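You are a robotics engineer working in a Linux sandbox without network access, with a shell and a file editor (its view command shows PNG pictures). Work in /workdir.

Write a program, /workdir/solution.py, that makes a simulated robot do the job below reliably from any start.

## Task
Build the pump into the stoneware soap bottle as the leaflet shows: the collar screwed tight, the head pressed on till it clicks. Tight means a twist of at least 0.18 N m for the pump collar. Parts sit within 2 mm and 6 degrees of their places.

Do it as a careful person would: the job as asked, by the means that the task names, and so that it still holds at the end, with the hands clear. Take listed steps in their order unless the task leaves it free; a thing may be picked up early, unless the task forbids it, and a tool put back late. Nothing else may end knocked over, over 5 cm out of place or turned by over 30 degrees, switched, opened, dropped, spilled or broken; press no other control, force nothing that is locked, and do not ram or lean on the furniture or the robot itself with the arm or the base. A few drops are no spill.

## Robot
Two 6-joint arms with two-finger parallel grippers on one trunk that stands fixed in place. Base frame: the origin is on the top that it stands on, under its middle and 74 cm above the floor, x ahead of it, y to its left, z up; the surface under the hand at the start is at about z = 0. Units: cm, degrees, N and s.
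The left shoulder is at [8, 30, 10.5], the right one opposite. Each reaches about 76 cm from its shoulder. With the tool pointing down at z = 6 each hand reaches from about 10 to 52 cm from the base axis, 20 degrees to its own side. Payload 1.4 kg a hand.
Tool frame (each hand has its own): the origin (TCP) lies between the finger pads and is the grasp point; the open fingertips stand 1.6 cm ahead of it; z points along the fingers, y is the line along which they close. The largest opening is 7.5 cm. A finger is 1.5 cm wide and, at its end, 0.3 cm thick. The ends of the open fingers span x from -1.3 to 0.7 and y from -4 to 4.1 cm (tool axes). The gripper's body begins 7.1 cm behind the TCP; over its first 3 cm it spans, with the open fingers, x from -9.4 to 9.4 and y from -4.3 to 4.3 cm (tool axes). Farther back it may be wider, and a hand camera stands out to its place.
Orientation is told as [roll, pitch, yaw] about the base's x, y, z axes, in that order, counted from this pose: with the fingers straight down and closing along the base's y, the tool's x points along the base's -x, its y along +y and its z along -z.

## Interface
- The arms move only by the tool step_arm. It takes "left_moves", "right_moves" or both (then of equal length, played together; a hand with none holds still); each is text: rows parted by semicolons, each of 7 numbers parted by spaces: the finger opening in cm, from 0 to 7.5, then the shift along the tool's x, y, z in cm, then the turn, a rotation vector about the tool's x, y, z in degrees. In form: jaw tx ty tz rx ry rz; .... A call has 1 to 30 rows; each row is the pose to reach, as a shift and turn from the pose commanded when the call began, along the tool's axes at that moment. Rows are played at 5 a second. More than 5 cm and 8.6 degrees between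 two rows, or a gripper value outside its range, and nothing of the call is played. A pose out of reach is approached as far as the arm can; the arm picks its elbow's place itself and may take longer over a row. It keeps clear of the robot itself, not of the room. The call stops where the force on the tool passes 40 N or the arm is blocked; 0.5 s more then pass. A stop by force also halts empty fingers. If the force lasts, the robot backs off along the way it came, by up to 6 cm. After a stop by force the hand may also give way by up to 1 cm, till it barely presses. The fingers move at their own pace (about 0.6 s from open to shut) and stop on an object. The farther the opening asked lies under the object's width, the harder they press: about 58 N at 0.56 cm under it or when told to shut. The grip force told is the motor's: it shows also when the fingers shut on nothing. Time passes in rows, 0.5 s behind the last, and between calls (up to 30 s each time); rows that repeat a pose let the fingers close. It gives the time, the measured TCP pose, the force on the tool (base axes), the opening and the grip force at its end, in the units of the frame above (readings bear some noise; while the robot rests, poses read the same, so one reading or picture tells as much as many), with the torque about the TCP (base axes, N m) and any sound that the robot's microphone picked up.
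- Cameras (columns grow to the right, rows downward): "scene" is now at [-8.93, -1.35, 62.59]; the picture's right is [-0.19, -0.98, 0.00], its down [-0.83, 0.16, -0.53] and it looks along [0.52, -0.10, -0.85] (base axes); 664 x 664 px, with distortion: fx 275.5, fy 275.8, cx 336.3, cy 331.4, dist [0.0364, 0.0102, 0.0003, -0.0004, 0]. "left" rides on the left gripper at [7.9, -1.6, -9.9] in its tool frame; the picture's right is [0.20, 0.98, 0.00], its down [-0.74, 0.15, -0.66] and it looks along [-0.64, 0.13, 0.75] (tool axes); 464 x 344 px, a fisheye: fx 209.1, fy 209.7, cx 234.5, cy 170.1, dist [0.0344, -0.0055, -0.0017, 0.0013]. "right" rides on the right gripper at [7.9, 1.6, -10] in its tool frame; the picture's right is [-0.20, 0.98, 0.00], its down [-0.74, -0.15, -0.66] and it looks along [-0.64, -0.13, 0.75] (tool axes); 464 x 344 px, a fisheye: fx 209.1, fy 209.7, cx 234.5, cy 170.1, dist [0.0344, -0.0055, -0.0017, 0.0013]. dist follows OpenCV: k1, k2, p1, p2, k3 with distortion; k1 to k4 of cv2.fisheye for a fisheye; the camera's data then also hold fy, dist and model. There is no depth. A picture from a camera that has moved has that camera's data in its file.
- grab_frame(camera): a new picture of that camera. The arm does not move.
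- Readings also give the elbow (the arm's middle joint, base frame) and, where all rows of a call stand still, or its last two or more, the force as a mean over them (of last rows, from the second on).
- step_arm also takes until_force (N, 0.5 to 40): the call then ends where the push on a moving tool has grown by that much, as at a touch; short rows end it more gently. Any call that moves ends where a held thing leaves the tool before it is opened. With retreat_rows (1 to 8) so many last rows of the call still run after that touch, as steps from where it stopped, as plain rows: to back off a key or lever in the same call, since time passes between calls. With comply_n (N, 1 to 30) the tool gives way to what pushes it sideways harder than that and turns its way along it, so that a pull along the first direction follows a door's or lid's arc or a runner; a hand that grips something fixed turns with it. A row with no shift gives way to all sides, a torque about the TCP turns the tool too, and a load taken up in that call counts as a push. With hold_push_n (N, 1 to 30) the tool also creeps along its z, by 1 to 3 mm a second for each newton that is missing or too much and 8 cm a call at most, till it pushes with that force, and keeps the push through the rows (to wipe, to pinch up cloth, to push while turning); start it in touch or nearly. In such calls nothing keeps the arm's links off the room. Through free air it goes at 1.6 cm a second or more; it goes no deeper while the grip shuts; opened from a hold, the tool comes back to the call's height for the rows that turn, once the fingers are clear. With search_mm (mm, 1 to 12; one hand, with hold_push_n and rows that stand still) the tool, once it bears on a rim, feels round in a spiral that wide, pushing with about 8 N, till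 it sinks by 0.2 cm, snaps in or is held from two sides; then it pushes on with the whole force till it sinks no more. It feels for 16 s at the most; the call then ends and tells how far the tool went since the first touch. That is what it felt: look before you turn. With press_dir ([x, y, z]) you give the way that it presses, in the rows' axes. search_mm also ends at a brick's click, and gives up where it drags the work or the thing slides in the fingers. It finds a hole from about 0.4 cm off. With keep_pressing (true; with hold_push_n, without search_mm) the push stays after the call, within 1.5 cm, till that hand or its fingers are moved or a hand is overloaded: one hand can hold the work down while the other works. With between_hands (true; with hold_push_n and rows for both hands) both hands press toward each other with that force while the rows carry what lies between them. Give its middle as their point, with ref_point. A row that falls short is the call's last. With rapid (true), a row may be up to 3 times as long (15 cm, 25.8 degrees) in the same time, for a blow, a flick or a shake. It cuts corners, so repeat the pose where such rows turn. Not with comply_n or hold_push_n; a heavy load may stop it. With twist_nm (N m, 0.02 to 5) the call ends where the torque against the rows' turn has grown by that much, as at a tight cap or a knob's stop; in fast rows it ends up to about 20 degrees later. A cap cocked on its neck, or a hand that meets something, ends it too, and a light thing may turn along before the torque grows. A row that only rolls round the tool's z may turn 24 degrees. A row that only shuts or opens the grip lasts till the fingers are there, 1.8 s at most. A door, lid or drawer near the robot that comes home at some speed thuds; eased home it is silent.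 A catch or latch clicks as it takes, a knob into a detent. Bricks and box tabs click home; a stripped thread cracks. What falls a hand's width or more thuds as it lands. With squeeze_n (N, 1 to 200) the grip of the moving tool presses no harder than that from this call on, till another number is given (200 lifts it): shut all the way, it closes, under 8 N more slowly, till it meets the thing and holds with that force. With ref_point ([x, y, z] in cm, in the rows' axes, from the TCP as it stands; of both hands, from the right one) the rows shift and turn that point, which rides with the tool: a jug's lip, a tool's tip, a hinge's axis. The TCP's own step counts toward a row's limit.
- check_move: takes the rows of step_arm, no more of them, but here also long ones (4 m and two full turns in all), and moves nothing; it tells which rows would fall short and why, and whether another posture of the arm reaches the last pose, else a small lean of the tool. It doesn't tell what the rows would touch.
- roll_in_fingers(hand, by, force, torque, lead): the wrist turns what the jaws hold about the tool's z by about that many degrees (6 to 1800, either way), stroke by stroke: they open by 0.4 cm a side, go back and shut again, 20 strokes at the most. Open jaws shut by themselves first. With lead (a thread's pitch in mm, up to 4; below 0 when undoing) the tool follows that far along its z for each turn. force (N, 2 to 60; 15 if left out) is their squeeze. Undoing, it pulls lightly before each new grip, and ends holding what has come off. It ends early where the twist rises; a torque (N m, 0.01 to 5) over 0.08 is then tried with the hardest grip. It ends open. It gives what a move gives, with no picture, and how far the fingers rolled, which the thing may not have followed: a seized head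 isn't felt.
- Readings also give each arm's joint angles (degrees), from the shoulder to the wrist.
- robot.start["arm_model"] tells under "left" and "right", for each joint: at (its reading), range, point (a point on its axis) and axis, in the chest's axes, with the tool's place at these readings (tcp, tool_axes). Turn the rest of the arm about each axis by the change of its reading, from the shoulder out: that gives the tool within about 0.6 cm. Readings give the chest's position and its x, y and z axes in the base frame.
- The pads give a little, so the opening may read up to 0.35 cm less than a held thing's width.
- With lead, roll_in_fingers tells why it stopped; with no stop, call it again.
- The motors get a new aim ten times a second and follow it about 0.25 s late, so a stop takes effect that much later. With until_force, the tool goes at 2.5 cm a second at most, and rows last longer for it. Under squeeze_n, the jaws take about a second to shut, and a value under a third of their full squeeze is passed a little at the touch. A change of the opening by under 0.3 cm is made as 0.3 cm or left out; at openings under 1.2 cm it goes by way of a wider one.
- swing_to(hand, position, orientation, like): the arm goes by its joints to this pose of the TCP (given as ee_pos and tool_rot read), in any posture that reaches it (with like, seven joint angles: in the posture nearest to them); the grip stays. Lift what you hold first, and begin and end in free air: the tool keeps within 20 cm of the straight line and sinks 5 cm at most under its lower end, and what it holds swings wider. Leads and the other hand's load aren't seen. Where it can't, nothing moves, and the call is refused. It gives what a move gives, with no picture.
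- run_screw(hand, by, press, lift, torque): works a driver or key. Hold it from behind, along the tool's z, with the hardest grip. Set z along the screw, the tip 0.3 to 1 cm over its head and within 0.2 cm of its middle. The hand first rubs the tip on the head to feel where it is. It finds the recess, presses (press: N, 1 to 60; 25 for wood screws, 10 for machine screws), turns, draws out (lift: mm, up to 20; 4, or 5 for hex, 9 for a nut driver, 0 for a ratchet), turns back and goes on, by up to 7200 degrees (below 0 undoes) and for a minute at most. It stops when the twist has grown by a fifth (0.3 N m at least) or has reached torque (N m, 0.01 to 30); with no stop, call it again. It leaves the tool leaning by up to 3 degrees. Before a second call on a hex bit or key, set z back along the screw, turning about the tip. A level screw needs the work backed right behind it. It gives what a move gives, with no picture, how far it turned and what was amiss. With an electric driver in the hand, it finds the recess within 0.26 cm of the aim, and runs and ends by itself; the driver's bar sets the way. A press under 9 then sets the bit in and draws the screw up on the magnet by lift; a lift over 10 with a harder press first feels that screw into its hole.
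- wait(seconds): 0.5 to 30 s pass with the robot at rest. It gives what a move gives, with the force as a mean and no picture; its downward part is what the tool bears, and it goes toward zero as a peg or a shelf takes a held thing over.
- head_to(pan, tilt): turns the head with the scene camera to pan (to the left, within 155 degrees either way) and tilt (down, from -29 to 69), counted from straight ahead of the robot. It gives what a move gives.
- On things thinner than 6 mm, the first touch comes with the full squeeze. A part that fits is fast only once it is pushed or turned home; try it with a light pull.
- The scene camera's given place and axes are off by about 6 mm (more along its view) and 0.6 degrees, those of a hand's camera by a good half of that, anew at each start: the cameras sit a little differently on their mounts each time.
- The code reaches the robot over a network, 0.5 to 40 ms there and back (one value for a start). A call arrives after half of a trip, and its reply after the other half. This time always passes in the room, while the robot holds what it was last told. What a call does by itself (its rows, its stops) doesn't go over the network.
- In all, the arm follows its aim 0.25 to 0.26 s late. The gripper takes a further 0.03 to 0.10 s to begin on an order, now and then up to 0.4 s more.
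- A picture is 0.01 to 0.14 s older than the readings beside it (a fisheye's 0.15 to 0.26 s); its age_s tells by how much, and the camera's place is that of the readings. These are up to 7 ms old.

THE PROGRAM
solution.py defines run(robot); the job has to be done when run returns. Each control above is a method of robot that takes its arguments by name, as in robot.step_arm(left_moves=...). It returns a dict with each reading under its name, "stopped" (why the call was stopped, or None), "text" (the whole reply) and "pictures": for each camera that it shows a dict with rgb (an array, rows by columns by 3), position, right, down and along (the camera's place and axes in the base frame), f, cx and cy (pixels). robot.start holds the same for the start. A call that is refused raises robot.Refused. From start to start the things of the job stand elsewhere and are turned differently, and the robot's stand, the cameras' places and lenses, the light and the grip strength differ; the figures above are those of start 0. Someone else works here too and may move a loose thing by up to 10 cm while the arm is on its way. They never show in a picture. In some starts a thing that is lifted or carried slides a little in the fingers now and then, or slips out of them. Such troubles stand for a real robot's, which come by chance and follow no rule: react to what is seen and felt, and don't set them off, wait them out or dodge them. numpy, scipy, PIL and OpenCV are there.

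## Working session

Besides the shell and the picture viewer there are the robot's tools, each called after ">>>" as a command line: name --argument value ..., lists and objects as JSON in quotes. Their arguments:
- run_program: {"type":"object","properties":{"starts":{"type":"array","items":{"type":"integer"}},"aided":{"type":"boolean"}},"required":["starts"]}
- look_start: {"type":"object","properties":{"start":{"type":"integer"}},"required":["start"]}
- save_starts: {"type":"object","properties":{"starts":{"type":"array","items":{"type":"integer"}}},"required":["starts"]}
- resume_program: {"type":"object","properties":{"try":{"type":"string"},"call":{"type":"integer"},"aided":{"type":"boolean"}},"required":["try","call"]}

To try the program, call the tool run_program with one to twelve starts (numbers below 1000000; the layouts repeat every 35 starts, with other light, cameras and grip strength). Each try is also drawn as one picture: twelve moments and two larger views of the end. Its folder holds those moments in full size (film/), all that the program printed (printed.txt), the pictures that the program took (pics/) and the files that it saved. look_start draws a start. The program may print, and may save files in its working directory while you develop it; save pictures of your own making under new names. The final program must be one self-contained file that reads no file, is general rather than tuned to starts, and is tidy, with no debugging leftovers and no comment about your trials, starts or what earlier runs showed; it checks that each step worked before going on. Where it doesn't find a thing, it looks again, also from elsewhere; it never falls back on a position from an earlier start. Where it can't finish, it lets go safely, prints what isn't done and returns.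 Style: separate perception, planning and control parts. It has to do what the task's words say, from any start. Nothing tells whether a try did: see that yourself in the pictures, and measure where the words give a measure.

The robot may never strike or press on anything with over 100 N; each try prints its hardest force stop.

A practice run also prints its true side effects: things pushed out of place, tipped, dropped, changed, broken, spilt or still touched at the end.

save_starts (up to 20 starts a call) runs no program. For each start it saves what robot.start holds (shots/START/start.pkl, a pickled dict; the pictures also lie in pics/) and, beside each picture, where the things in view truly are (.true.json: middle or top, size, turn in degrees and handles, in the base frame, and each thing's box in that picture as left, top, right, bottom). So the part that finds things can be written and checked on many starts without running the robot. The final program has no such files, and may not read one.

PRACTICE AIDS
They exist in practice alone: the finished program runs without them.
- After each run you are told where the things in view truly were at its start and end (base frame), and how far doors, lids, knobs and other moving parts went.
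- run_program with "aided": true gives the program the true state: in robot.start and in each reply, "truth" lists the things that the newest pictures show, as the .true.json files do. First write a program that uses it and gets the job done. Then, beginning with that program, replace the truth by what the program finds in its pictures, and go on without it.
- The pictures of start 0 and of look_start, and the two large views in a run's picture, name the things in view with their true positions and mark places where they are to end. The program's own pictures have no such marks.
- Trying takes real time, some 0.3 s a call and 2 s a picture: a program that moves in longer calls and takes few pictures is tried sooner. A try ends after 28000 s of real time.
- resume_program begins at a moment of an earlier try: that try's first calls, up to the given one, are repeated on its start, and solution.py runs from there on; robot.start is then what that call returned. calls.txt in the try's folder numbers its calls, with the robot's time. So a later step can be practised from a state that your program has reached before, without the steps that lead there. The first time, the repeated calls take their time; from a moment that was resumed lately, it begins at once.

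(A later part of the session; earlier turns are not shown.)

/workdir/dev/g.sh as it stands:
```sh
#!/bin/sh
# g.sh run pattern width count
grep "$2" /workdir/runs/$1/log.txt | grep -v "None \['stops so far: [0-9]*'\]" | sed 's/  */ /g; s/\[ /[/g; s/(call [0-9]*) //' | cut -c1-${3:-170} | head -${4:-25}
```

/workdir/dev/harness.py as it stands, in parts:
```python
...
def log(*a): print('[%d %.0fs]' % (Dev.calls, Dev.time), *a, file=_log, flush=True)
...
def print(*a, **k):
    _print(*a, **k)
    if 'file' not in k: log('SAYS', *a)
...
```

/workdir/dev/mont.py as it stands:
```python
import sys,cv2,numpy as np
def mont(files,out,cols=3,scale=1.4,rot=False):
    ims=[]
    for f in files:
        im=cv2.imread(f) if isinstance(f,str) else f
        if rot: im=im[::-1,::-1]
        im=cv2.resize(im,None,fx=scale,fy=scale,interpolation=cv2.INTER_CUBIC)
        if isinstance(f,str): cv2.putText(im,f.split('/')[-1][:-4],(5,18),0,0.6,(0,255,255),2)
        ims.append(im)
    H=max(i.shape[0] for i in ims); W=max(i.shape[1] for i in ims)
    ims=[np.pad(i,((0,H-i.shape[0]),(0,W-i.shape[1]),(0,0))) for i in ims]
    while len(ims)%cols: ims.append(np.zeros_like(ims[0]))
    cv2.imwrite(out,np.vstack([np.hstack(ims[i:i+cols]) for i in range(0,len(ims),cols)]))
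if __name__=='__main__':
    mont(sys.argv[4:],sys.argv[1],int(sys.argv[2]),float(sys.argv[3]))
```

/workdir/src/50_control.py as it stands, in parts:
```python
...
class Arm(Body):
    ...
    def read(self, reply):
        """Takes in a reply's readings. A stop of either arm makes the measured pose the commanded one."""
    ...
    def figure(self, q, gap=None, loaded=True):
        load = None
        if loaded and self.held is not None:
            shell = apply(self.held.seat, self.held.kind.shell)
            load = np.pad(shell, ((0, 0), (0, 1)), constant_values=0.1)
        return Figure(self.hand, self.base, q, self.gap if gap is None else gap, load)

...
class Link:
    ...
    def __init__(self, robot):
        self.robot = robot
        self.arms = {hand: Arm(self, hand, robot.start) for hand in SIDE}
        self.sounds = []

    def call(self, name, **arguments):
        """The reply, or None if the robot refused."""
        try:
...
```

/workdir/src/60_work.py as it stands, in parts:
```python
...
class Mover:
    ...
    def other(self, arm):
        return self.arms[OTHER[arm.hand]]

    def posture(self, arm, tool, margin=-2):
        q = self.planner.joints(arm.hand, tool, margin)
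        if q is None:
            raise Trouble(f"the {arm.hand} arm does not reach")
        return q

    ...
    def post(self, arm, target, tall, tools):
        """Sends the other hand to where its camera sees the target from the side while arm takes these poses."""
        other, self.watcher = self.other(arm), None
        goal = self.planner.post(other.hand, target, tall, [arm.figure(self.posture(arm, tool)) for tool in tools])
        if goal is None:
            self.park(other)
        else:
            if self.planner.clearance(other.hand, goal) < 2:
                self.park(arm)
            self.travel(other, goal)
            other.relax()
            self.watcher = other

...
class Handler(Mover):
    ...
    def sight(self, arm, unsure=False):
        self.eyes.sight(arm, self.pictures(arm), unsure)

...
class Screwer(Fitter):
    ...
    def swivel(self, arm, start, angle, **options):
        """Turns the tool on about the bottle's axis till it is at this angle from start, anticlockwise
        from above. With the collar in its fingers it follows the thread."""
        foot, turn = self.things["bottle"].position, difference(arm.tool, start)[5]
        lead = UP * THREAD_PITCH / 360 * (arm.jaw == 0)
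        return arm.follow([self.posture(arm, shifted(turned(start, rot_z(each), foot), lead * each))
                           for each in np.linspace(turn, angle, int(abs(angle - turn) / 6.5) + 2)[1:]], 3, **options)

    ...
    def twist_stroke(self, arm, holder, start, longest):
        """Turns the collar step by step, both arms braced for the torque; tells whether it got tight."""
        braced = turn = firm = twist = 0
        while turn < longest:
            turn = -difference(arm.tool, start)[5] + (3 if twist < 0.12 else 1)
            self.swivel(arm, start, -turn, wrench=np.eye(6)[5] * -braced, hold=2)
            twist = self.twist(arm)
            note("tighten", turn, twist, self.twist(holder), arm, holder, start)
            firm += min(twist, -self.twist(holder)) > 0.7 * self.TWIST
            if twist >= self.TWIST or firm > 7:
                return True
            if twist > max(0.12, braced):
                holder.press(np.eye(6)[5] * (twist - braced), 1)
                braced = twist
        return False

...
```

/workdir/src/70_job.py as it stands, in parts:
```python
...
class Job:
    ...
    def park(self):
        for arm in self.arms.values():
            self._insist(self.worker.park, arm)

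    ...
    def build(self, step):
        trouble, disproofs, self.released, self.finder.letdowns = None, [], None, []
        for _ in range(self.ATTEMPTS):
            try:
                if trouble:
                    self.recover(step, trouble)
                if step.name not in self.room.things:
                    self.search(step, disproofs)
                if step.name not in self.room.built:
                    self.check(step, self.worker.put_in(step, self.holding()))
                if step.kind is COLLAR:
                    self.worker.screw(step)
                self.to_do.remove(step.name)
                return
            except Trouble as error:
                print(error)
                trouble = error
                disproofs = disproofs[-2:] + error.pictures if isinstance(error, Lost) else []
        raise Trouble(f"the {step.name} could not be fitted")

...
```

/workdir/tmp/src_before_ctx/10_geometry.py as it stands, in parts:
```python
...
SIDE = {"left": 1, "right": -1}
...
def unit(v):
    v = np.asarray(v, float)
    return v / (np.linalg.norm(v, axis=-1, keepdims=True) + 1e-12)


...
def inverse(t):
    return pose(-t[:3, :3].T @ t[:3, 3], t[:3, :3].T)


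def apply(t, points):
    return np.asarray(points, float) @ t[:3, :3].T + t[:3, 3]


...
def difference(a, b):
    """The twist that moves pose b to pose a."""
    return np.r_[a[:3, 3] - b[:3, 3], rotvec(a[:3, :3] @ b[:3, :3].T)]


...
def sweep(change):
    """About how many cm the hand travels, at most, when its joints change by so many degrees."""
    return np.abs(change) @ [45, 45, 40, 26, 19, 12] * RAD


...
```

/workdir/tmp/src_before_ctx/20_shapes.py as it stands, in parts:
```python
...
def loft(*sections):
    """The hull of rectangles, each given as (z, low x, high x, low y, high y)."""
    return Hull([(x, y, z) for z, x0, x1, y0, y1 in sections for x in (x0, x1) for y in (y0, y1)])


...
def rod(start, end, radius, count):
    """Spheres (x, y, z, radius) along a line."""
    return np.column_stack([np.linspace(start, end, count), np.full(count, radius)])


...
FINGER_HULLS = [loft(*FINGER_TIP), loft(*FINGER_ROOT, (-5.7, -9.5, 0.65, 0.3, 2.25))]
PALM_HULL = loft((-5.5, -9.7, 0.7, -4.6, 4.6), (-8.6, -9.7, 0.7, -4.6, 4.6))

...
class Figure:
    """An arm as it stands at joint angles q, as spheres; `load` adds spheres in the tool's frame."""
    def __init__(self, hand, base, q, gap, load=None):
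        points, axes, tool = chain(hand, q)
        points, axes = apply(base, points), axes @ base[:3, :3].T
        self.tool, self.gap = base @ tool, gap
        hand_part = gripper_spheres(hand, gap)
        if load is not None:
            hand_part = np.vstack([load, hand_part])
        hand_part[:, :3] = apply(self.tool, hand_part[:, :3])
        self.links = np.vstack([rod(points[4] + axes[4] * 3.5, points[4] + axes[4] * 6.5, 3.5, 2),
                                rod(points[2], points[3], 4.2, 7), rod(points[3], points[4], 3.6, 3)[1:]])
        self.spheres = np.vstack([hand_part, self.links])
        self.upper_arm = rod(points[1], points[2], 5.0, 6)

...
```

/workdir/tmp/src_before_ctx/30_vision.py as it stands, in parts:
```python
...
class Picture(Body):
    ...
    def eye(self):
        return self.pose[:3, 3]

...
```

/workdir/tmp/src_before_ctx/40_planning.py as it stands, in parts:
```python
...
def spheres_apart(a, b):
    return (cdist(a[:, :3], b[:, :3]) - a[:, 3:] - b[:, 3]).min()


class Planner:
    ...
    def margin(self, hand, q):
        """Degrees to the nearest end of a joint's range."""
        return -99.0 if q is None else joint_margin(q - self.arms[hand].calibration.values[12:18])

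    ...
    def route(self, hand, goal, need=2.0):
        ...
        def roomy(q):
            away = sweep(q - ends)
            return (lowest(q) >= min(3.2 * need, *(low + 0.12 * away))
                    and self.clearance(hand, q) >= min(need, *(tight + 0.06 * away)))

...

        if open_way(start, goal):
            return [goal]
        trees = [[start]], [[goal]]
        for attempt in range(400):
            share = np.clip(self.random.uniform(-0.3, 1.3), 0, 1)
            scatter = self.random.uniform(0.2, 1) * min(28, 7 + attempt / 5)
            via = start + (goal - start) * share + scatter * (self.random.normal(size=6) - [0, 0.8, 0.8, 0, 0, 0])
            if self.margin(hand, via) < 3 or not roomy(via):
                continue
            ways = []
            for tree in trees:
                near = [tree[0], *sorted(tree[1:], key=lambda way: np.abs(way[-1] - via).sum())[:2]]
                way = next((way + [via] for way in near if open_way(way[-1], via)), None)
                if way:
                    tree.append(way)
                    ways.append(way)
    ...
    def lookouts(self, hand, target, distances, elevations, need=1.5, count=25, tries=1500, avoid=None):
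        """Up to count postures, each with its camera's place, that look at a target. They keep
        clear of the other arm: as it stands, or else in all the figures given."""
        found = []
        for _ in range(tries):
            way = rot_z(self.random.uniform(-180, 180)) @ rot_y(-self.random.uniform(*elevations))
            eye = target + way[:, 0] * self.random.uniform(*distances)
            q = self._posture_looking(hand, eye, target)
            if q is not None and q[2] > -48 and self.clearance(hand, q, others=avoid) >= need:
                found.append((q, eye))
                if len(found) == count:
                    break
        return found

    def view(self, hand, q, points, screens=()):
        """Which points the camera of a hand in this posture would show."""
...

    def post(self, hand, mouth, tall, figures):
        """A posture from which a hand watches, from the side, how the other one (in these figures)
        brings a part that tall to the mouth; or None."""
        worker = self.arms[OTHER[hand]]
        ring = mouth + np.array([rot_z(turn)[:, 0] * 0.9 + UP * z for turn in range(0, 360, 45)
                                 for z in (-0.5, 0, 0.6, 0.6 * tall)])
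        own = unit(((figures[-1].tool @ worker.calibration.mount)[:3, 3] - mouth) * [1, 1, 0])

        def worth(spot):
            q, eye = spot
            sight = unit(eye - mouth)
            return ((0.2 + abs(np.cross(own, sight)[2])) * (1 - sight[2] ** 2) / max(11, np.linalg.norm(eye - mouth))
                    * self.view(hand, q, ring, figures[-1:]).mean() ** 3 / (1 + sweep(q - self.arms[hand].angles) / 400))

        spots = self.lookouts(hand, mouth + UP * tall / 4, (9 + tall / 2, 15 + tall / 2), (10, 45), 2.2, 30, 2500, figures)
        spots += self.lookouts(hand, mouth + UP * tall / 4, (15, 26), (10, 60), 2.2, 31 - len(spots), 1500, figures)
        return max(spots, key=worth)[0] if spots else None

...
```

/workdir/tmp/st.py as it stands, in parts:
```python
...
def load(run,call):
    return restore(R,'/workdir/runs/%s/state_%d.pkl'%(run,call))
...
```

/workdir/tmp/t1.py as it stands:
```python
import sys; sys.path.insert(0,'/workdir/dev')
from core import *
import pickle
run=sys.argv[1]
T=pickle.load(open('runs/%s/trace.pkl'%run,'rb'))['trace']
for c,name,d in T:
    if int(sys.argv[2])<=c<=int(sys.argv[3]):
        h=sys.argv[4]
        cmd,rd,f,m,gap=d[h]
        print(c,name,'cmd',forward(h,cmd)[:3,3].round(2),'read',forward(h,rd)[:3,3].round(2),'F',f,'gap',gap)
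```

```bash
cd /workdir; cat > tmp/t2.py <<'E'
import sys; sys.path.insert(0,'/workdir/dev')
from core import *
run=sys.argv[1]
T=pickle.load(open('runs/%s/trace.pkl'%run,'rb'))['trace']
last=None
for c,name,d in T:
    if int(sys.argv[2])<=c<=int(sys.argv[3]):
        cmd,rd,f,m,gap=d[sys.argv[4]]
        if last is None or abs(rd-last).max()>1: print(c,name,'cmd',cmd.round(0),'read',rd.round(0))
        last=rd
E
python3 tmp/t2.py 025_start11 98 156 right; sed -n 85,178p src/10_geometry.py; sh dev/g.sh 023_start33 "stopped in\|no way" 150;  sh dev/g.sh 024_start16 "stopped in\|no way" 150; sh dev/g.sh 024_start66 "stopped in\|no way" 150
```

```text
98 step_arm cmd [67. 20. -3. 71. -5. 32.] read [67. 22. -2. 70. -5. 33.]
104 step_arm cmd [ 23. -13. -59.  63. -47.  56.] read [ 25. -13. -59.  64. -47.  57.]
105 step_arm cmd [ 25. -20. -23.  18. -55.  27.] read [ 20.   8. -85.  63. -53.  37.]
106 step_arm cmd [ 51.  44. -89.  88. -64.  43.] read [ 51.  44. -89.  88. -64.  43.]
111 swing_to cmd [ 51.  44. -89.  88. -64.  43.] read [ 51.  43. -87.  86. -64.  43.]
112 step_arm cmd [ 54.  43. -88.  78. -63.  36.] read [ 54.  43. -88.  78. -63.  36.]
115 step_arm cmd [ 56.  43. -87.  71. -62.  30.] read [ 56.  43. -87.  71. -62.  30.]
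117 swing_to cmd [ 56.  43. -87.  71. -62.  30.] read [ 56.  42. -83.  70. -62.  30.]
118 step_arm cmd [ 57.  44. -87.  68. -61.  26.] read [ 57.  44. -87.  68. -61.  26.]
127 swing_to cmd [ 57.  44. -87.  68. -61.  26.] read [ 57.  44. -85.  68. -61.  26.]
128 step_arm cmd [ 57.  44. -87.  67. -61.  24.] read [ 57.  44. -87.  67. -61.  24.]
133 swing_to cmd [ 57.  44. -87.  67. -61.  24.] read [ 57.  44. -84.  66. -60.  24.]
134 step_arm cmd [ 58.  45. -86.  65. -60.  21.] read [ 58.  45. -86.  65. -60.  21.]
136 swing_to cmd [ 58.  45. -86.  65. -60.  21.] read [ 58.  45. -85.  65. -60.  21.]
137 step_arm cmd [ 58.  45. -86.  64. -60.  20.] read [ 58.  45. -86.  64. -60.  20.]
139 swing_to cmd [ 58.  45. -86.  64. -60.  20.] read [ 58.  45. -85.  64. -60.  20.]
140 step_arm cmd [ 58.  45. -86.  63. -59.  19.] read [ 58.  45. -86.  63. -59.  19.]
144 swing_to cmd [ 58.  45. -86.  63. -59.  19.] read [ 58.  45. -85.  63. -59.  19.]
145 step_arm cmd [ 13.  -3. -13.  73. -13.  -3.] read [ 13.  -2. -14.  72. -13.  -2.]
146 step_arm cmd [ -6. -22.  18.  77.   8. -12.] read [ -6. -22.  17.  76.   7. -12.]
153 step_arm cmd [ 59. -17.  45. -25. -59.   8.] read [ 59. -17.  44. -23. -59.   7.]
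    return t


def inverse(t):
    return pose(-t[:3, :3].T @ t[:3, 3], t[:3, :3].T)


def apply(t, points):
    return np.asarray(points, float) @ t[:3, :3].T + t[:3, 3]


def shifted(t, shift):
    return pose(t[:3, 3] + shift, t[:3, :3])


def turned(t, rotation, about):
    return pose(about + rotation @ (t[:3, 3] - about), rotation @ t[:3, :3])


def moved(t, twist):
    """t shifted by twist[:3] and turned about its own origin by twist[3:], in base axes."""
    return pose(t[:3, 3] + twist[:3], rot(twist[3:]) @ t[:3, :3])


def difference(a, b):
    """The twist that moves pose b to pose a."""
    return np.r_[a[:3, 3] - b[:3, 3], rotvec(a[:3, :3] @ b[:3, :3].T)]


def twists_about(axes, points, origin):
    """Twists at origin (as columns) of turns by one degree about these lines."""
    return np.hstack([np.cross(axes, origin - points) * RAD, axes]).T


JOINT_LOW = np.array([-148.0, -88, -88, -88, -88, -118])
JOINT_HIGH = np.array([148.0, 118, 85, 88, 88, 118])
TOOL_DOWN = np.diag([-1.0, 1.0, -1.0])
FLANGE_TO_TOOL = np.array([[0.0, 0, 1], [0, 1, 0], [-1, 0, 0]])
UPPER_ARM, FOREARM, WRIST = 26.4, np.array([24.5, 0, 6.0]), 7.4
WRIST_TO_TCP = np.array([4.4, 0, 16.63])


def shoulder(hand):
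    return np.array([6.0, 30.0 * SIDE[hand], 10.5])


def chain(hand, q):
    """Points on the joints' axes, those axes, and the tool's pose."""
    r0 = rot_z(q[0])
    r1, r2, r3 = (r0 @ rot_y(a) for a in np.cumsum(q[1:4]))
    r4 = r3 @ rot_z(q[4])
    tool = r4 @ rot_x(q[5]) @ FLANGE_TO_TOOL
    points = shoulder(hand) + np.cumsum(
        [np.zeros(3), r0[:, 0] * 2, r1[:, 2] * UPPER_ARM, r2 @ FOREARM, r3[:, 0] * WRIST, np.zeros(3)], axis=0)
    axes = np.array([UP, r0[:, 1], r0[:, 1], r0[:, 1], r3[:, 2], r4[:, 0]])
    return points, axes, pose(points[5] + tool @ WRIST_TO_TCP, tool)


def forward(hand, q):
    return chain(hand, q)[2]


def backward(hand, t):
    """Joint angles of a tool pose (elbow up), or None beyond the arm's length."""
    wrist = t[:3, 3] - t[:3, :3] @ WRIST_TO_TCP - shoulder(hand)
    yaw = heading(wrist)
    m = rot_z(-yaw) @ t[:3, :3] @ FLANGE_TO_TOOL.T
    pitch = np.arctan2(-m[2, 0], m[0, 0])
    out = np.hypot(wrist[0], wrist[1]) - 2 - WRIST * np.cos(pitch)
    up = wrist[2] + WRIST * np.sin(pitch)
    fore = np.hypot(FOREARM[0], FOREARM[2])
    cosine = (out ** 2 + up ** 2 - UPPER_ARM ** 2 - fore ** 2) / (2 * UPPER_ARM * fore)
    if abs(cosine) > 1:
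        return None
    bend = np.arccos(cosine)
    lift = np.arctan2(out, up) - np.arctan2(fore * np.sin(bend), UPPER_ARM + fore * cosine)
    elbow = bend - np.arctan2(FOREARM[0], FOREARM[2])
    return np.array([yaw * RAD, lift, elbow, pitch - lift - elbow, np.arcsin(np.clip(m[1, 0], -1, 1)),
                     np.arctan2(-m[1, 2], m[1, 1])]) / RAD


def joint_margin(q):
    return -99.0 if q is None else min((q - JOINT_LOW).min(), (JOINT_HIGH - q).min())


def sweep(change):
    """About how many cm the hand travels, at most, when its joints change by so many degrees."""
    return np.abs(change) @ [45, 45, 40, 26, 19, 12] * RAD


def tool_axes(azimuth, lean):
    """Tool pointing down with its back (-x) towards azimuth; a positive lean swings the
    fingers that way and the camera under the hand, a negative one the camera over it."""
    return rot_z(azimuth) @ rot_y(-lean) @ TOOL_DOWN
[96 167s] NOTE step_arm stopped in row 7 (left hand): the held thing left the tool; the commanded pose is now the measured one ['stopped in row 7 (lef
[689 1088s] NOTE step_arm stopped in row 4 (right hand): the arm was blocked (hand on something outside); the commanded pose is now the measured one [
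[283 441s] NOTE step_arm stopped in row 8 (right hand): the held thing left the tool; the commanded pose is now the measured one ['stopped in row 8 (r
[604 960s] NOTE step_arm stopped in row 4 (left hand): the arm was blocked; the commanded pose is now the measured one ['heard: snap', 'stops so far: 
```

```bash
cd /workdir; sh dev/g.sh 025_start11 "gate barrel\|SEAT barrel" 175 14; python3 tmp/t1.py 025_start11 166 200 right | cut -c1-150 | grep -v wait; cat > tmp/t3.py <<'E'
import sys; sys.path.insert(0,'/workdir/dev')
from core import *
out=[]
for d in sorted(glob.glob('runs/02[345]_start*')):
    try: T=pickle.load(open(d+'/trace.pkl','rb'))['trace']
    except: continue
    out.append('%s:%d'%(d[5:].replace('_start','/'),min(v[0][2] for c,n,x in T for v in x.values())))
print(*out)
E
python3 tmp/t3.py; for d in runs/02[45]_start*; do echo -n "$(grep -c 'gate barrel' $d/log.txt) "; done
```

```text
[161 312s] gate barrel off [-0.09 -0.18 -0.27] turn [-1.08 0.53 0. ] gap 2.82 TRUE barrel origin [-0.1 -0.1 12.01] tilt 1 yaw 120.0 bottle [35.6, -7.2, 6.4] tilt 0 yaw 96.0
[165 317s] gate barrel off [-0.02 0.16 0.18] turn [0.59 -0.69 0. ] gap 2.82 TRUE barrel origin [0. 0.1 5.6] tilt 1 yaw 120.0 bottle [35.6, -7.2, 6.4] tilt 0 yaw 96.0
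[169 320s] gate barrel off [-0.02 0. 0.01] turn [-0.59 -0.44 0. ] gap 2.82 TRUE barrel origin [0. 0. 5.5] tilt 1 yaw 120.0 bottle [35.6, -7.2, 6.4] tilt 0 yaw 96.0
[173 324s] gate barrel off [0.08 0.15 1.11] turn [2.5 -0. -0. ] gap 2.82 TRUE barrel origin [0. 0.3 4.91] tilt 3 yaw 120.0 bottle [35.7, -7.1, 6.5] tilt 1 yaw 96.0
[182 332s] gate barrel off [0.17 0.11 1.03] turn [2.18 0.55 -0. ] gap 2.82 TRUE barrel origin [0.1 0.2 4.91] tilt 3 yaw 119.0 bottle [35.6, -7.1, 6.4] tilt 1 yaw 96.0
[190 341s] gate barrel off [0.01 -0.05 -0.16] turn [-0.9 0.17 0. ] gap 2.82 TRUE barrel origin [0.1 0. 3.71] tilt 1 yaw 120.0 bottle [35.6, -7.2, 6.4] tilt 0 yaw 96.0
[196 348s] SEAT barrel [0.01 -0.03 0.2 ] TRUE barrel origin [0. 0. 1.] tilt 0 yaw 120.0 bottle [35.6, -7.2, 6.4] tilt 0 yaw 96.0
166 step_arm cmd [35.53 -7.18 15.78] read [35.58 -7.17 16.1 ] F [-0.5  0.1  0.1] gap 2.82
170 step_arm cmd [35.75 -7.26 14.01] read [35.84 -7.06 15.53] F [-0.8  0.   2.5] gap 2.82
174 step_arm cmd [35.49 -7.27 14.02] read [35.81 -7.07 15.45] F [-0.9  0.2  2.6] gap 2.82
175 step_arm cmd [35.45 -7.05 13.64] read [35.78 -7.05 15.44] F [-0.8 -1.3  2.3] gap 2.82
176 step_arm cmd [35.6  -6.9  13.53] read [35.82 -6.99 15.42] F [-1.2 -2.3  3.7] gap 2.82
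177 step_arm cmd [35.59 -6.83 13.42] read [35.86 -6.94 15.43] F [-2.1 -2.4  4.3] gap 2.82
178 step_arm cmd [35.58 -6.78 13.32] read [35.9  -6.93 15.43] F [-0.4 -2.   3.8] gap 2.82
179 step_arm cmd [35.38 -7.13 12.64] read [35.89 -6.93 15.41] F [-0.5 -0.3  5.3] gap 2.82
183 step_arm cmd [35.4  -7.23 13.49] read [35.85 -7.06 15.33] F [ 1.1 -0.1  3.2] gap 2.82
184 step_arm cmd [35.34 -7.21 12.38] read [35.85 -6.97 15.31] F [ 1.  -0.7  4.6] gap 2.82
185 step_arm cmd [35.33 -7.22 12.23] read [35.61 -6.96 13.33] F [0.4 0.5 0.5] gap 2.82
186 step_arm cmd [35.85 -6.75 15.45] read [35.67 -7.01 14.16] F [ 0.1  0.  -1.3] gap 2.82
187 step_arm cmd [35.75 -6.92 14.83] read [35.66 -7.04 14.19] F [ 0.2 -0.6 -1.5] gap 2.82
191 step_arm cmd [35.76 -6.85 12.16] read [35.78 -6.95 12.51] F [-1.9 -0.1  0.3] gap 2.82
192 step_arm cmd [35.76 -6.85 12.16] read [35.76 -6.98 12.44] F [ 0.9 -1.2 -0.6] gap 3.91
193 step_arm cmd [36.03 -6.9  16.52] read [35.89 -7.06 15.62] F [-0.6  0.7 -1. ] gap 3.91
198 step_arm cmd [36.03 -6.9  16.52] read [35.91 -7.01 15.73] F [-0.4  0.5 -1. ] gap 3.91
200 step_arm cmd [ 22.28 -17.82   6.19] read [ 22.55 -18.06   6.82] F [ 0.1 -0.1  0.5] gap 3.91
023/22:-33 023/33:-36 024/16:-40 024/18:-70 024/21:-36 024/23:-40 024/24:-60 024/33:-35 024/34:-45 024/48:-39 024/54:-41 024/66:-42 025/1:-34 025/11:-89 025/14:-34 025/17:-62 025/26:-47 025/27:-41 025/28:-44 025/4:-49 025/5:-30 025/6:-38 025/9:-44
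7 4 3 6 5 4 4 5 6 3 4 4 6 0 4 5 5 5 5 4 4 4 
```

```bash
cd /workdir; cat > tmp/e.py <<'E'
import sys; sys.path.insert(0,'tmp'); from ed import sub
sub('10_geometry.py','JOINT_LOW = np.array([-148.0, -88, -88, -88, -88, -118])\n','JOINT_LOW = np.array([-148.0, -88, -66, -88, -88, -118])  # short of a straight elbow, which could flip over\n')
sub('10_geometry.py','TOOL_DOWN = np.diag','STRETCHED = -48  # the elbow opens further than this only where it has to\nTOOL_DOWN = np.diag')
sub('40_planning.py','if self.margin(hand, via) < 3 or not roomy(via):','if self.margin(hand, via) < 3 or via[2] < STRETCHED or not roomy(via):')
sub('40_planning.py','q[2] > -48 and','q[2] > STRETCHED and')
E
python3 tmp/e.py; sh dev/g.sh 025_start6 "dipped spring\|SAYS\|WAY spring" 140 14; sh dev/g.sh 025_start6 "| spring" 400 30 | sed 's/pics.*| spring/spring/' | tr '\n' ';' | cut -c1-1500; echo; sh dev/g.sh 025_start26 "dipped spring\|SAYS\|gate spring\|WAY spring" 150 22
```

```text
[193 320s] WAY spring cost 0.4 left 0 lean 38 open 2.75 cpu 54
[240 378s] dipped spring [-0.21] lag [0.04 1.75 0. 0.05 0.35 -0.07] TRUE spring origin [0. 0.2 11.8] tilt 4 yaw 37.0 bottle [39.9, 3.7, 6.4]
[248 384s] dipped spring [-0.24] lag [-0.07 1.74 -0.07 0.09 0.27 -0.08] TRUE spring origin [0. 0.2 11.8] tilt 5 yaw 37.0 bottle [39.9, 3.7, 
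[256 389s] dipped spring [-0.34] lag [0.06 1.48 -0.01 0.18 0.39 -0.08] TRUE spring origin [0. 0.1 11.8] tilt 8 yaw 37.0 bottle [39.9, 3.7, 6
[275 406s] dipped spring [-0.36] lag [0.01 1.57 0. 0.13 0.02 -0.17] TRUE spring origin [0.1 0.3 11.8] tilt 11 yaw 37.0 bottle [39.9, 3.7, 6.
[287 414s] dipped spring [-0.37] lag [-0.05 1.52 -0. 0.21 0.01 -0.08] TRUE spring origin [0. 0.2 11.8] tilt 12 yaw 38.0 bottle [39.9, 3.7, 6
[311 437s] dipped spring [-0.3] lag [-0.01 1.57 -0.01 0.16 0. 0.07] TRUE spring origin [0.2 0.2 11.9] tilt 13 yaw 39.0 bottle [39.9, 3.7, 6.
[312 439s] SAYS the spring does not go in
[377 531s] dipped spring [-0.67] lag [0.01 1.22 0.06 -0.05 -0.12 -0.11] TRUE spring origin [0. -0.2 11.2] tilt 13 yaw 36.0 bottle [39.9, 3.7
[690 1049s] SAYS the head is not where it was seen
[780 1192s] SAYS The pump is built.
[193 320s] measured #25 spring 0.67/64 t0.3 err [-0.14 0.1 -0. ];[197 328s] measured #26 spring 0.68/60 t0.3 err [-0.09 0.13 -0.06];[213 354s] measured #28 spring 0.45/60 t0.7 err [0.04 0.25 0.1 ] T2;[217 358s] measured #29 spring 0.44/60 t0.1 err [-0.02 0.16 0.04];[221 361s] measured #30 spring 0.50/60 t0.4 err [0.08 0.04 -0.12] T2;[229 369s] measured #31 spring 0.50/60 t0.6 err [0.01 0.06 -0.16];[236 376s] measured #32 spring 0.49/60 t0.9 err [0.09 0.05 -0.12];[240 378s] measured #33 spring 0.53/60 t1.5 err [0.04 -0. -0.22] T4;[244 381s] measured #34 spring 0.50/60 t0.5 err [0.08 -0.06 -0.22] T3;[248 384s] measured #35 spring 0.52/60 t1.6 err [0.03 0.02 -0.25] T5;[252 387s] measured #36 spring 0.49/60 t0.6 err [0.08 -0.01 -0.21] T4;[256 389s] measured #37 spring 0.50/60 t1.6 err [0.04 0.02 -0.35] T8;[260 392s] measured #38 spring 0.46/60 t0.3 err [0.03 -0.06 -0.25] T7;[266 398s] measured #39 spring 0.47/60 t0.6 err [0.07 -0.06 -0.31] T7;[271 403s] measured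 #40 spring 0.48/60 t0.9 err [0.03 -0.04 -0.34] T8;[275 406s] measured #41 spring 0.54/60 t1.8 err [-0.02 -0.05 -0.37] T11;[279 408s] measured #42 spring 0.47/60 t0.7 err [-0. -0. -0.37] T10;[283 411s] measured #43 spring 0.47/60 t0.9 err [0.05 -0.04 -0.35] T10;[287 414s] measured #44 spring 0.48/60 t2.2 err [0.03 -0.02 -0.38] T12;[291 417s] measured #45 spring 0.47/60 t1.2 err [-0.03 -0.01 -0.31] T12;[299 425s] measured #46 spring 0.47/60 t0.9 err [-0.02 -0.08 -0.31] T11;[307 434s] measured #47 spring 0.47/60 t1.1 err [0.

[182 292s] WAY spring cost 0.6 right 0 lean 45 open 2.75 cpu 52
[211 344s] gate spring off [0.19 0.19 -0.3 ] turn [0.08 0.4 -0. ] gap 1.51 TRUE spring origin [0.2 0.2 13. ] tilt 0 yaw -175.0 bottle [35.7, 4.3, 6.4]
[215 347s] gate spring off [0.16 0.02 -0.12] turn [0.14 0.12 0. ] gap 1.51 TRUE spring origin [0.2 0. 12.3] tilt 1 yaw -175.0 bottle [35.7, 4.3, 6.4] 
[219 349s] gate spring off [0.12 0.04 -0.13] turn [0.11 0.15 0. ] gap 1.51 TRUE spring origin [0.1 0. 12.3] tilt 1 yaw -175.0 bottle [35.7, 4.3, 6.4] 
[223 352s] gate spring off [0.11 0.04 -0.13] turn [0.09 0.15 0. ] gap 1.51 TRUE spring origin [0.1 0. 12.3] tilt 1 yaw -175.0 bottle [35.7, 4.3, 6.4] 
[227 354s] gate spring off [0.09 0.04 -0.14] turn [0.08 0.16 0. ] gap 1.51 TRUE spring origin [0.1 0. 12.3] tilt 1 yaw -175.0 bottle [35.7, 4.3, 6.4] 
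[231 356s] dipped spring [0.36] lag [0.01 0.01 -0.01 -0.01 0. 0. ] TRUE spring origin [0.1 0. 12.3] tilt 1 yaw -175.0 bottle [35.7, 4.3, 6.4] tilt 0 y
[235 359s] gate spring off [0.03 -0.01 0.78] turn [1.09 -0.49 0. ] gap 1.51 TRUE spring origin [0. 0. 13.2] tilt 2 yaw -175.0 bottle [35.7, 4.3, 6.4] 
[239 362s] gate spring off [0.13 -0.14 0.77] turn [0.55 -0.8 0. ] gap 1.51 TRUE spring origin [0.1 -0.2 13.2] tilt 2 yaw -175.0 bottle [35.7, 4.3, 6.4
[243 364s] gate spring off [0.11 -0.14 0.76] turn [0.52 -0.8 0. ] gap 1.51 TRUE spring origin [0.1 -0.2 13.2] tilt 2 yaw -175.0 bottle [35.7, 4.3, 6.4
[247 367s] gate spring off [0.06 -0.15 0.75] turn [0.48 -0.8 0. ] gap 1.51 TRUE spring origin [0.1 -0.2 13.2] tilt 2 yaw -175.0 bottle [35.7, 4.3, 6.4
[251 369s] gate spring off [0.06 -0.15 0.73] turn [0.44 -0.79 0. ] gap 1.51 TRUE spring origin [0.1 -0.2 13.1] tilt 2 yaw -175.0 bottle [35.7, 4.3, 6.
[255 372s] gate spring off [0.04 -0.14 0.72] turn [0.42 -0.78 0. ] gap 1.51 TRUE spring origin [0.1 -0.2 13.1] tilt 2 yaw -175.0 bottle [35.7, 4.3, 6.
[259 374s] gate spring off [0.08 -0.14 0.72] turn [0.41 -0.78 0. ] gap 1.51 TRUE spring origin [0.1 -0.1 13.1] tilt 2 yaw -175.0 bottle [35.7, 4.3, 6.
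[260 376s] SAYS the spring can't be lined up with the bottle
[277 394s] gate spring off [-0.01 0.05 -0.05] turn [-0.12 0.35 -0. ] gap 1.51 TRUE spring origin [0. 0.1 13.1] tilt 1 yaw -176.0 bottle [35.7, 4.3, 6.
[281 397s] gate spring off [0.01 0.1 -0.08] turn [0.3 0.06 0. ] gap 1.51 TRUE spring origin [0. 0.1 12.2] tilt 1 yaw -176.0 bottle [35.7, 4.3, 6.4] ti
[285 400s] gate spring off [0.02 0.01 -0.09] turn [-0.32 0.06 -0. ] gap 1.51 TRUE spring origin [0. 0. 12.2] tilt 1 yaw -175.0 bottle [35.7, 4.3, 6.4]
[289 403s] dipped spring [-0.96] lag [-0.01 0.81 -0.09 0.01 -0.19 -0.21] TRUE spring origin [0.1 0.1 10.8] tilt 2 yaw -175.0 bottle [35.7, 4.3, 6.4] t
[723 1111s] SAYS The pump is built.
```

```bash
cd /workdir; sh dev/g.sh 025_start26 "NOTE" 330 4; python3 - <<'E'
import sys; sys.path.insert(0,'/workdir/dev')
from core import *
T=pickle.load(open('runs/025_start26/trace.pkl','rb'))['trace']
for c,name,d in T:
    if 208<=c<=240 and name=='step_arm': print(c,d['right'][0].round(1),d['right'][1].round(1))
E
for d in runs/02[45]_start*; do echo -n "$(grep -c 'NOTE.*reach' $d/log.txt) "; done
```

```text
[216 348s] NOTE step_arm None ['right hand out of reach, approached as far as the arm can: row 1 (row 1: the arm would meet the other arm; short by 1.7 cm and 4.0 degrees)']
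[220 351s] NOTE step_arm None ['right hand out of reach, approached as far as the arm can: row 1 (row 1: the arm would meet the other arm; short by 1.2 cm and 3.0 degrees)']
[224 353s] NOTE step_arm None ['right hand out of reach, approached as far as the arm can: row 1 (row 1: the arm would meet the other arm; short by 1.1 cm and 3.0 degrees)']
[228 355s] NOTE step_arm None ['right hand out of reach, approached as far as the arm can: row 1 (row 1: the arm would meet the other arm; short by 2.0 cm and 3.0 degrees)']
208 [ 60.1  18.9 -15.   55.5 -35.6  52.8] [ 59.7  20.7 -16.3  56.6 -34.6  52.2]
212 [ 60.3  18.3 -12.6  53.7 -35.8  52.9] [ 59.8  19.9 -13.3  54.4 -34.8  52.3]
216 [ 59.9  18.1 -13.1  54.1 -33.3  50.1] [ 59.9  19.8 -13.2  54.1 -34.8  52.2]
220 [ 59.9  18.1 -13.2  54.1 -33.5  50.3] [ 59.9  19.8 -13.2  54.1 -34.8  52.2]
224 [ 59.9  18.1 -13.2  54.2 -33.5  50.4] [ 59.9  19.8 -13.1  54.1 -34.8  52.2]
228 [ 59.9  22.4 -13.1  54.1 -34.8  52.2] [ 59.9  19.8 -13.1  54.1 -34.8  52.2]
232 [ 59.9  18.1 -13.1  54.1 -34.8  52.2] [ 59.9  18.5 -13.2  54.2 -34.8  52.2]
236 [ 59.9  20.5 -13.1  54.1 -33.7  50.6] [ 60.   18.6 -13.1  54.2 -35.2  51.8]
240 [ 60.   20.5 -13.1  54.2 -33.6  50.4] [ 59.9  18.6 -13.   54.  -35.2  51.7]
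0 0 0 0 4 0 0 0 0 0 0 1 0 0 0 11 0 0 0 0 0 0 
```

```bash
cd /workdir; grep -h "NOTE.*reach" runs/02[2-5]_start*/log.txt | sed 's/.*can: //' | cut -c1-130 | sort | uniq -c | sort -rn | head -8; grep -l "NOTE.*reach" runs/02[2-5]_start*/log.txt; cat > tmp/t4.py <<'E'
import sys; sys.path.insert(0,'/workdir/dev')
from core import *
def near(run,call):
    T=pickle.load(open('runs/%s/trace.pkl'%run,'rb'))['trace']
    d=[x for c,n,x in T if c==call][0]
    F={h:Figure(h,np.eye(4),d[h][1],d[h][4]) for h in SIDE}
    S={h:np.vstack([F[h].spheres,F[h].upper_arm]) for h in SIDE}
    D=cdist(S['left'][:,:3],S['right'][:,:3])-S['left'][:,3:]-S['right'][:,3]
    i,j=np.unravel_index(D.argmin(),D.shape)
    print(run,call,'apart %.2f'%D.min(),'left',i,len(S['left']),apply(inverse(F['left'].tool),S['left'][i,:3]),S['left'][i,3],'right',j,apply(inverse(F['right'].tool),S['right'][j,:3]),S['right'][j,3])
for a in sys.argv[1:]:
    r,c=a.split(':'); near(r,int(c))
E
python3 tmp/t4.py 025_start26:216 025_start26:236;  sh dev/g.sh 024_start24 "NOTE.*reach" 230 4
```

```text
      4 row 1 (row 1: the arm would meet the other arm; short by 1.7 cm and 2.0 degrees)']
      1 row 8 (row 8: the arm would meet the other arm; short by 0.8 cm and 6.0 degrees)']
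      1 row 5 (row 5: the arm would meet the other arm; short by 0.6 cm and 0.0 degrees)']
      1 row 3 (row 3: the arm would meet the other arm; short by 0.6 cm and 1.0 degrees)']
      1 row 3 (row 3: the arm would meet the other arm; short by 0.5 cm and 0.0 degrees)']
      1 row 2 (row 2: the arm would meet the other arm; short by 3.3 cm and 5.0 degrees)']
      1 row 1 (row 1: the arm would meet the other arm; short by 2.0 cm and 3.0 degrees)']
      1 row 1 (row 1: the arm would meet the other arm; short by 1.7 cm and 4.0 degrees)']
runs/024_start24/log.txt
runs/025_start10/log.txt
runs/025_start26/log.txt
025_start26 216 apart 4.23 left 159 172 [  8.42 -11.7  -21.37] 4.2 right 156 [ -8.38   5.14 -16.63] 3.5
025_start26 236 apart 4.39 left 160 172 [  4.63  -9.9  -21.53] 4.2 right 135 [-8.   2.9 -6.9] 1.9
[128 220s] NOTE step_arm None ['left hand out of reach, approached as far as the arm can: row 5 (row 5: the arm would meet the other arm; short by 0.6 cm and 0.0 degrees)']
[635 1046s] NOTE step_arm None ['right hand out of reach, approached as far as the arm can: row 3 (row 3: the arm would meet the other arm; short by 0.6 cm and 1.0 degrees)']
[642 1057s] NOTE step_arm None ['right hand out of reach, approached as far as the arm can: row 3 (row 3: the arm would meet the other arm; short by 0.5 cm and 0.0 degrees)']
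[644 1060s] NOTE step_arm None ['left hand out of reach, approached as far as the arm can: row 8 (row 8: the arm would meet the other arm; short by 0.8 cm and 6.0 degrees)']
```

```bash
cd /workdir; sh dev/g.sh 025_start10 "NOTE.*reach" 200; python3 tmp/t4.py 024_start24:128 024_start24:635 024_start24:642 024_start24:644; cat > tmp/t5.py <<'E'
import sys; sys.path.insert(0,'/workdir/dev')
from core import *
def groups(F):
    n=len(F.links); s=F.spheres[:-n]
    return dict(finger=s[s[:,3]<1.3][:-6],palm=s[s[:,3]==1.9],body=s[s[:,3]==3.1],cam=s[-7:],wm=F.links[:2],fore=F.links[2:9],wrist=F.links[9:],upper=F.upper_arm)
res={}
for d in sorted(glob.glob('runs/02[345]_start*')):
    try: T=pickle.load(open(d+'/trace.pkl','rb'))['trace']
    except: continue
    bad={int(l[1:].split()[0]) for l in open(d+'/log.txt') if 'meet the other' in l}
    if '025_start11' in d: continue
    for c,n,x in T:
        if n!='step_arm': continue
        G=[groups(Figure(h,np.eye(4),x[h][1],x[h][4])) for h in SIDE]
        D={tuple(sorted((a,b))):99 for a in G[0] for b in G[1]}
        for a in G[0]:
            for b in G[1]:
                k=tuple(sorted((a,b))); D[k]=min(D[k],spheres_apart(G[0][a],G[1][b]))
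        if c in bad: print(d[5:],c,sorted((round(v,1),k) for k,v in D.items())[:3])
        elif not any(abs(c-b)<12 for b in bad):
            for k,v in D.items(): res.setdefault(k,{}); res[k][d]=min(res[k].get(d,99),v)
for k,v in res.items():
    v=np.sort(list(v.values()))
    if v[0]<7: print(k,v[:4].round(1))
E
python3 tmp/t5.py | sed 's/np.float64//g' | awk 'NR<9 || NR>14'
```

```text
[251 393s] NOTE step_arm None ['left hand out of reach, approached as far as the arm can: row 2 (row 2: the arm would meet the other arm; short by 3.3 cm and 5.0 degrees)']
024_start24 128 apart 3.43 left 147 172 [-1.1  2.9 -6.9] 1.9 right 77 [-1.74 -1.77  0.1 ] 0.26375
024_start24 635 apart 2.01 left 64 172 [-0.55 -2.62  1.45] 0.15 right 135 [-8.   2.9 -6.9] 1.9
024_start24 642 apart 1.84 left 64 172 [-0.55 -2.62  1.45] 0.15 right 135 [-8.   2.9 -6.9] 1.9
024_start24 644 apart 2.50 left 83 172 [-2.28 -2.78 -0.5 ] 0.31625 right 135 [-8.   2.9 -6.9] 1.9
024_start24 128 [((3.4), ('finger', 'palm')), ((4.1), ('finger', 'finger')), ((4.6), ('finger', 'fore'))]
024_start24 635 [((2.0), ('finger', 'palm')), ((2.0), ('finger', 'wm')), ((2.8), ('finger', 'finger'))]
024_start24 642 [((1.8), ('finger', 'palm')), ((1.9), ('finger', 'wm')), ((2.7), ('finger', 'finger'))]
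024_start24 644 [((2.5), ('finger', 'palm')), ((2.9), ('finger', 'wm')), ((3.2), ('finger', 'finger'))]
025_start26 216 [((4.2), ('fore', 'palm')), ((4.2), ('fore', 'wm')), ((4.8), ('finger', 'palm'))]
025_start26 220 [((4.2), ('fore', 'palm')), ((4.2), ('fore', 'wm')), ((4.8), ('finger', 'palm'))]
025_start26 224 [((4.2), ('fore', 'wm')), ((4.3), ('fore', 'palm')), ((4.8), ('finger', 'palm'))]
025_start26 228 [((4.2), ('fore', 'palm')), ((4.2), ('fore', 'wm')), ((4.8), ('finger', 'palm'))]
025_start26 260 [((4.4), ('fore', 'palm')), ((4.9), ('finger', 'palm')), ((5.0), ('fore', 'wm'))]
('finger', 'finger') [-0.4 -0.4 -0.1  0.5]
('finger', 'palm') [1.5 1.8 2.  2.2]
('body', 'finger') [3.2 4.5 4.7 4.8]
('cam', 'finger') [2.2 2.2 2.3 2.4]
('finger', 'wm') [2.7 3.  3.6 4. ]
('finger', 'fore') [4.4 5.9 7.4 7.6]
('finger', 'wrist') [3.8 5.8 6.6 6.9]
('palm', 'palm') [2.5 2.9 3.1 3.1]
('body', 'palm') [3.8 5.2 5.3 5.3]
('cam', 'palm') [1.9 2.  2.7 2.9]
('palm', 'wm') [2.5 3.3 3.8 4. ]
('fore', 'palm') [3.3 5.6 6.2 6.5]
('palm', 'wrist') [3.6 5.9 6.  6. ]
('body', 'cam') [5.  5.4 5.7 6.1]
('body', 'wm') [5.5 5.8 6.6 6.8]
('body', 'fore') [6.2 8.9 9.4 9.7]
('cam', 'cam') [3.  5.4 6.1 6.2]
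('cam', 'wm') [3.9 5.1 5.8 6.1]
('cam', 'fore') [ 6.3  8.4 10.  11.8]
('cam', 'upper') [ 6.4  7.4  8.3 10.1]
('wm', 'wm') [5.2 5.7 6.5 6.6]
('fore', 'wm') [3.8 5.  5.3 5.4]
('wm', 'wrist') [6.  6.4 7.6 8. ]
('upper', 'wm') [3.7 5.4 6.9 7. ]
```

```bash
cd /workdir; cat > tmp/e.py <<'E'
import sys; sys.path.insert(0,'tmp'); from ed import sub
sub('20_shapes.py','''        self.links = np.vstack([rod(points[4] + axes[4] * 3.5, points[4] + axes[4] * 6.5, 3.5, 2),
                                rod(points[2], points[3], 4.2, 7), rod(points[3], points[4], 3.6, 3)[1:]])''','''        self.links = np.vstack([rod(points[4] + axes[4] * 3.5, points[4] + axes[4] * 6.5, 3.5, 2),
                                rod(points[2], points[3], FOREARM_RADII, 7), rod(points[3], points[4], 3.6, 3)[1:]])''')
sub('20_shapes.py','PALM_HULL = loft(','FOREARM_RADII = [4.2, 5.4, 5.8, 5.8, 5.6, 5.0, 4.2]\nPALM_HULL = loft(')
sub('50_control.py','''        self.sounds = []

''','''        self.sounds = []
        self.crowdings = 0  # how often the robot has held an arm back from the other one

''')
sub('50_control.py','''            for arm in self.arms.values():
                arm.read(reply)''','''            self.crowdings += "meet the other arm" in reply["text"]
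            for arm in self.arms.values():
                arm.read(reply)''')
sub('40_planning.py','''    def post(self, hand, mouth, tall, figures):
        """A posture from which a hand watches, from the side, how the other one (in these figures)
        brings a part that tall to the mouth; or None."""''','''    def post(self, hand, mouth, tall, figures, berth):
        """A posture from which a hand watches, from the side, how the other one (in these figures)
        brings a part that tall to the mouth; or None. If it can, it keeps berth away from that one."""''')
sub('40_planning.py','''            sight = unit(eye - mouth)
            return ((0.2 + abs(np.cross(own, sight)[2])) * (1 - sight[2] ** 2) / max(11, np.linalg.norm(eye - mouth))
                    * self.view(hand, q, ring, figures[-1:]).mean() ** 3 / (1 + sweep(q - self.arms[hand].angles) / 400))''','''            sight, spheres = unit(eye - mouth), self.arms[hand].figure(q).spheres
            apart = min(spheres_apart(spheres, figure.spheres) for figure in figures)
            return ((0.2 + abs(np.cross(own, sight)[2])) * (1 - sight[2] ** 2) / max(11, np.linalg.norm(eye - mouth))
                    * self.view(hand, q, ring, figures[-1:]).mean() ** 3 * min(1, apart / berth) ** 4
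                    / (1 + sweep(q - self.arms[hand].angles) / 400))''')
sub('60_work.py','''        goal = self.planner.post(other.hand, target, tall, [arm.figure(self.posture(arm, tool)) for tool in tools])''','''        figures = [arm.figure(self.posture(arm, tool)) for tool in tools]
        goal = self.planner.post(other.hand, target, tall, figures, min(8, 3 + self.link.crowdings))''')
sub('60_work.py','''        braced = turn = firm = twist = 0
        while turn < longest:
            turn = -difference(arm.tool, start)[5] + (3 if twist < 0.12 else 1)
            self.swivel(arm, start, -turn, wrench=np.eye(6)[5] * -braced, hold=2)
            twist = self.twist(arm)''','''        braced = turn = firm = twist = 0
        for _ in range(2 * longest):
            if turn >= longest:
                break
            turn = -difference(arm.tool, start)[5] + (3 if twist < 0.12 else 1)
            if not self.swivel(arm, start, -turn, wrench=np.eye(6)[5] * -braced, hold=2):
                break
            twist = self.twist(arm)''')
sub('70_job.py','''        trouble, disproofs, self.released, self.finder.letdowns = None, [], None, []
''','''        trouble, disproofs = None, []
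        self.released, self.finder.letdowns, self.link.crowdings = None, [], 0
''')
E
python3 tmp/e.py; sh dev/g.sh 025_start6 "gate spring\|dipped spring" 128 13 | sed 's/TRUE spring origin//; s/lag.*\] \[/[/'; Z=1 python3 tmp/v1.py 025_start6 2.2 32 33 45 47
```

```text
[217 358s] gate spring off [-0.09 -0.03 -0.06] turn [-0.11 0.09 0. ] gap 1.43  [-0.1 0. 13.1] tilt 1 yaw 34.0 
[221 361s] gate spring off [-0.09 -0.26 -0.11] turn [0.12 0.36 -0. ] gap 1.43  [-0.2 0. 12.3] tilt 2 yaw 34.0 
[229 369s] gate spring off [0.05 -0.05 0.05] turn [0.58 -0.31 -0. ] gap 1.43  [0. 0.2 12.5] tilt 1 yaw 34.0 bo
[236 376s] gate spring off [0.03 0.04 -0.01] turn [0.87 0.07 -0. ] gap 1.43  [-0.1 0.3 12.4] tilt 1 yaw 35.0 b
[240 378s] dipped spring [-0.21] lag [0.04 1.75 0. 0.05 0.35 -0.07]  [0. 0.2 11.8] tilt 4 yaw 37.0 bottle [39.
[244 381s] gate spring off [0.02 -0.04 0.19] turn [0.52 -0.18 -0. ] gap 1.43  [-0.1 0.3 12.7] tilt 3 yaw 37.0 
[248 384s] dipped spring [-0.24] lag [-0.07 1.74 -0.07 0.09 0.27 -0.08]  [0. 0.2 11.8] tilt 5 yaw 37.0 bottle 
[252 387s] gate spring off [-0. -0.01 -0. ] turn [0.57 0.14 -0. ] gap 1.43  [-0.1 0.3 12.5] tilt 4 yaw 37.0 bo
[256 389s] dipped spring [-0.34] lag [0.06 1.48 -0.01 0.18 0.39 -0.08]  [0. 0.1 11.8] tilt 8 yaw 37.0 bottle [
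[260 392s] gate spring off [-0.08 -0.18 0.26] turn [0.23 -0.15 -0. ] gap 1.43  [-0.1 0.2 12.8] tilt 7 yaw 37.0
[266 398s] gate spring off [-0.05 -0.11 0.1 ] turn [0.56 0.11 -0. ] gap 1.43  [-0.1 0.3 12.7] tilt 7 yaw 38.0 
[271 403s] gate spring off [-0. 0.02 0.07] turn [0.87 0.08 -0. ] gap 1.43  [0. 0.4 12.7] tilt 8 yaw 38.0 bottl
[275 406s] dipped spring [-0.36] lag [0.01 1.57 0. 0.13 0.02 -0.17]  [0.1 0.3 11.8] tilt 11 yaw 37.0 bottle [3
```

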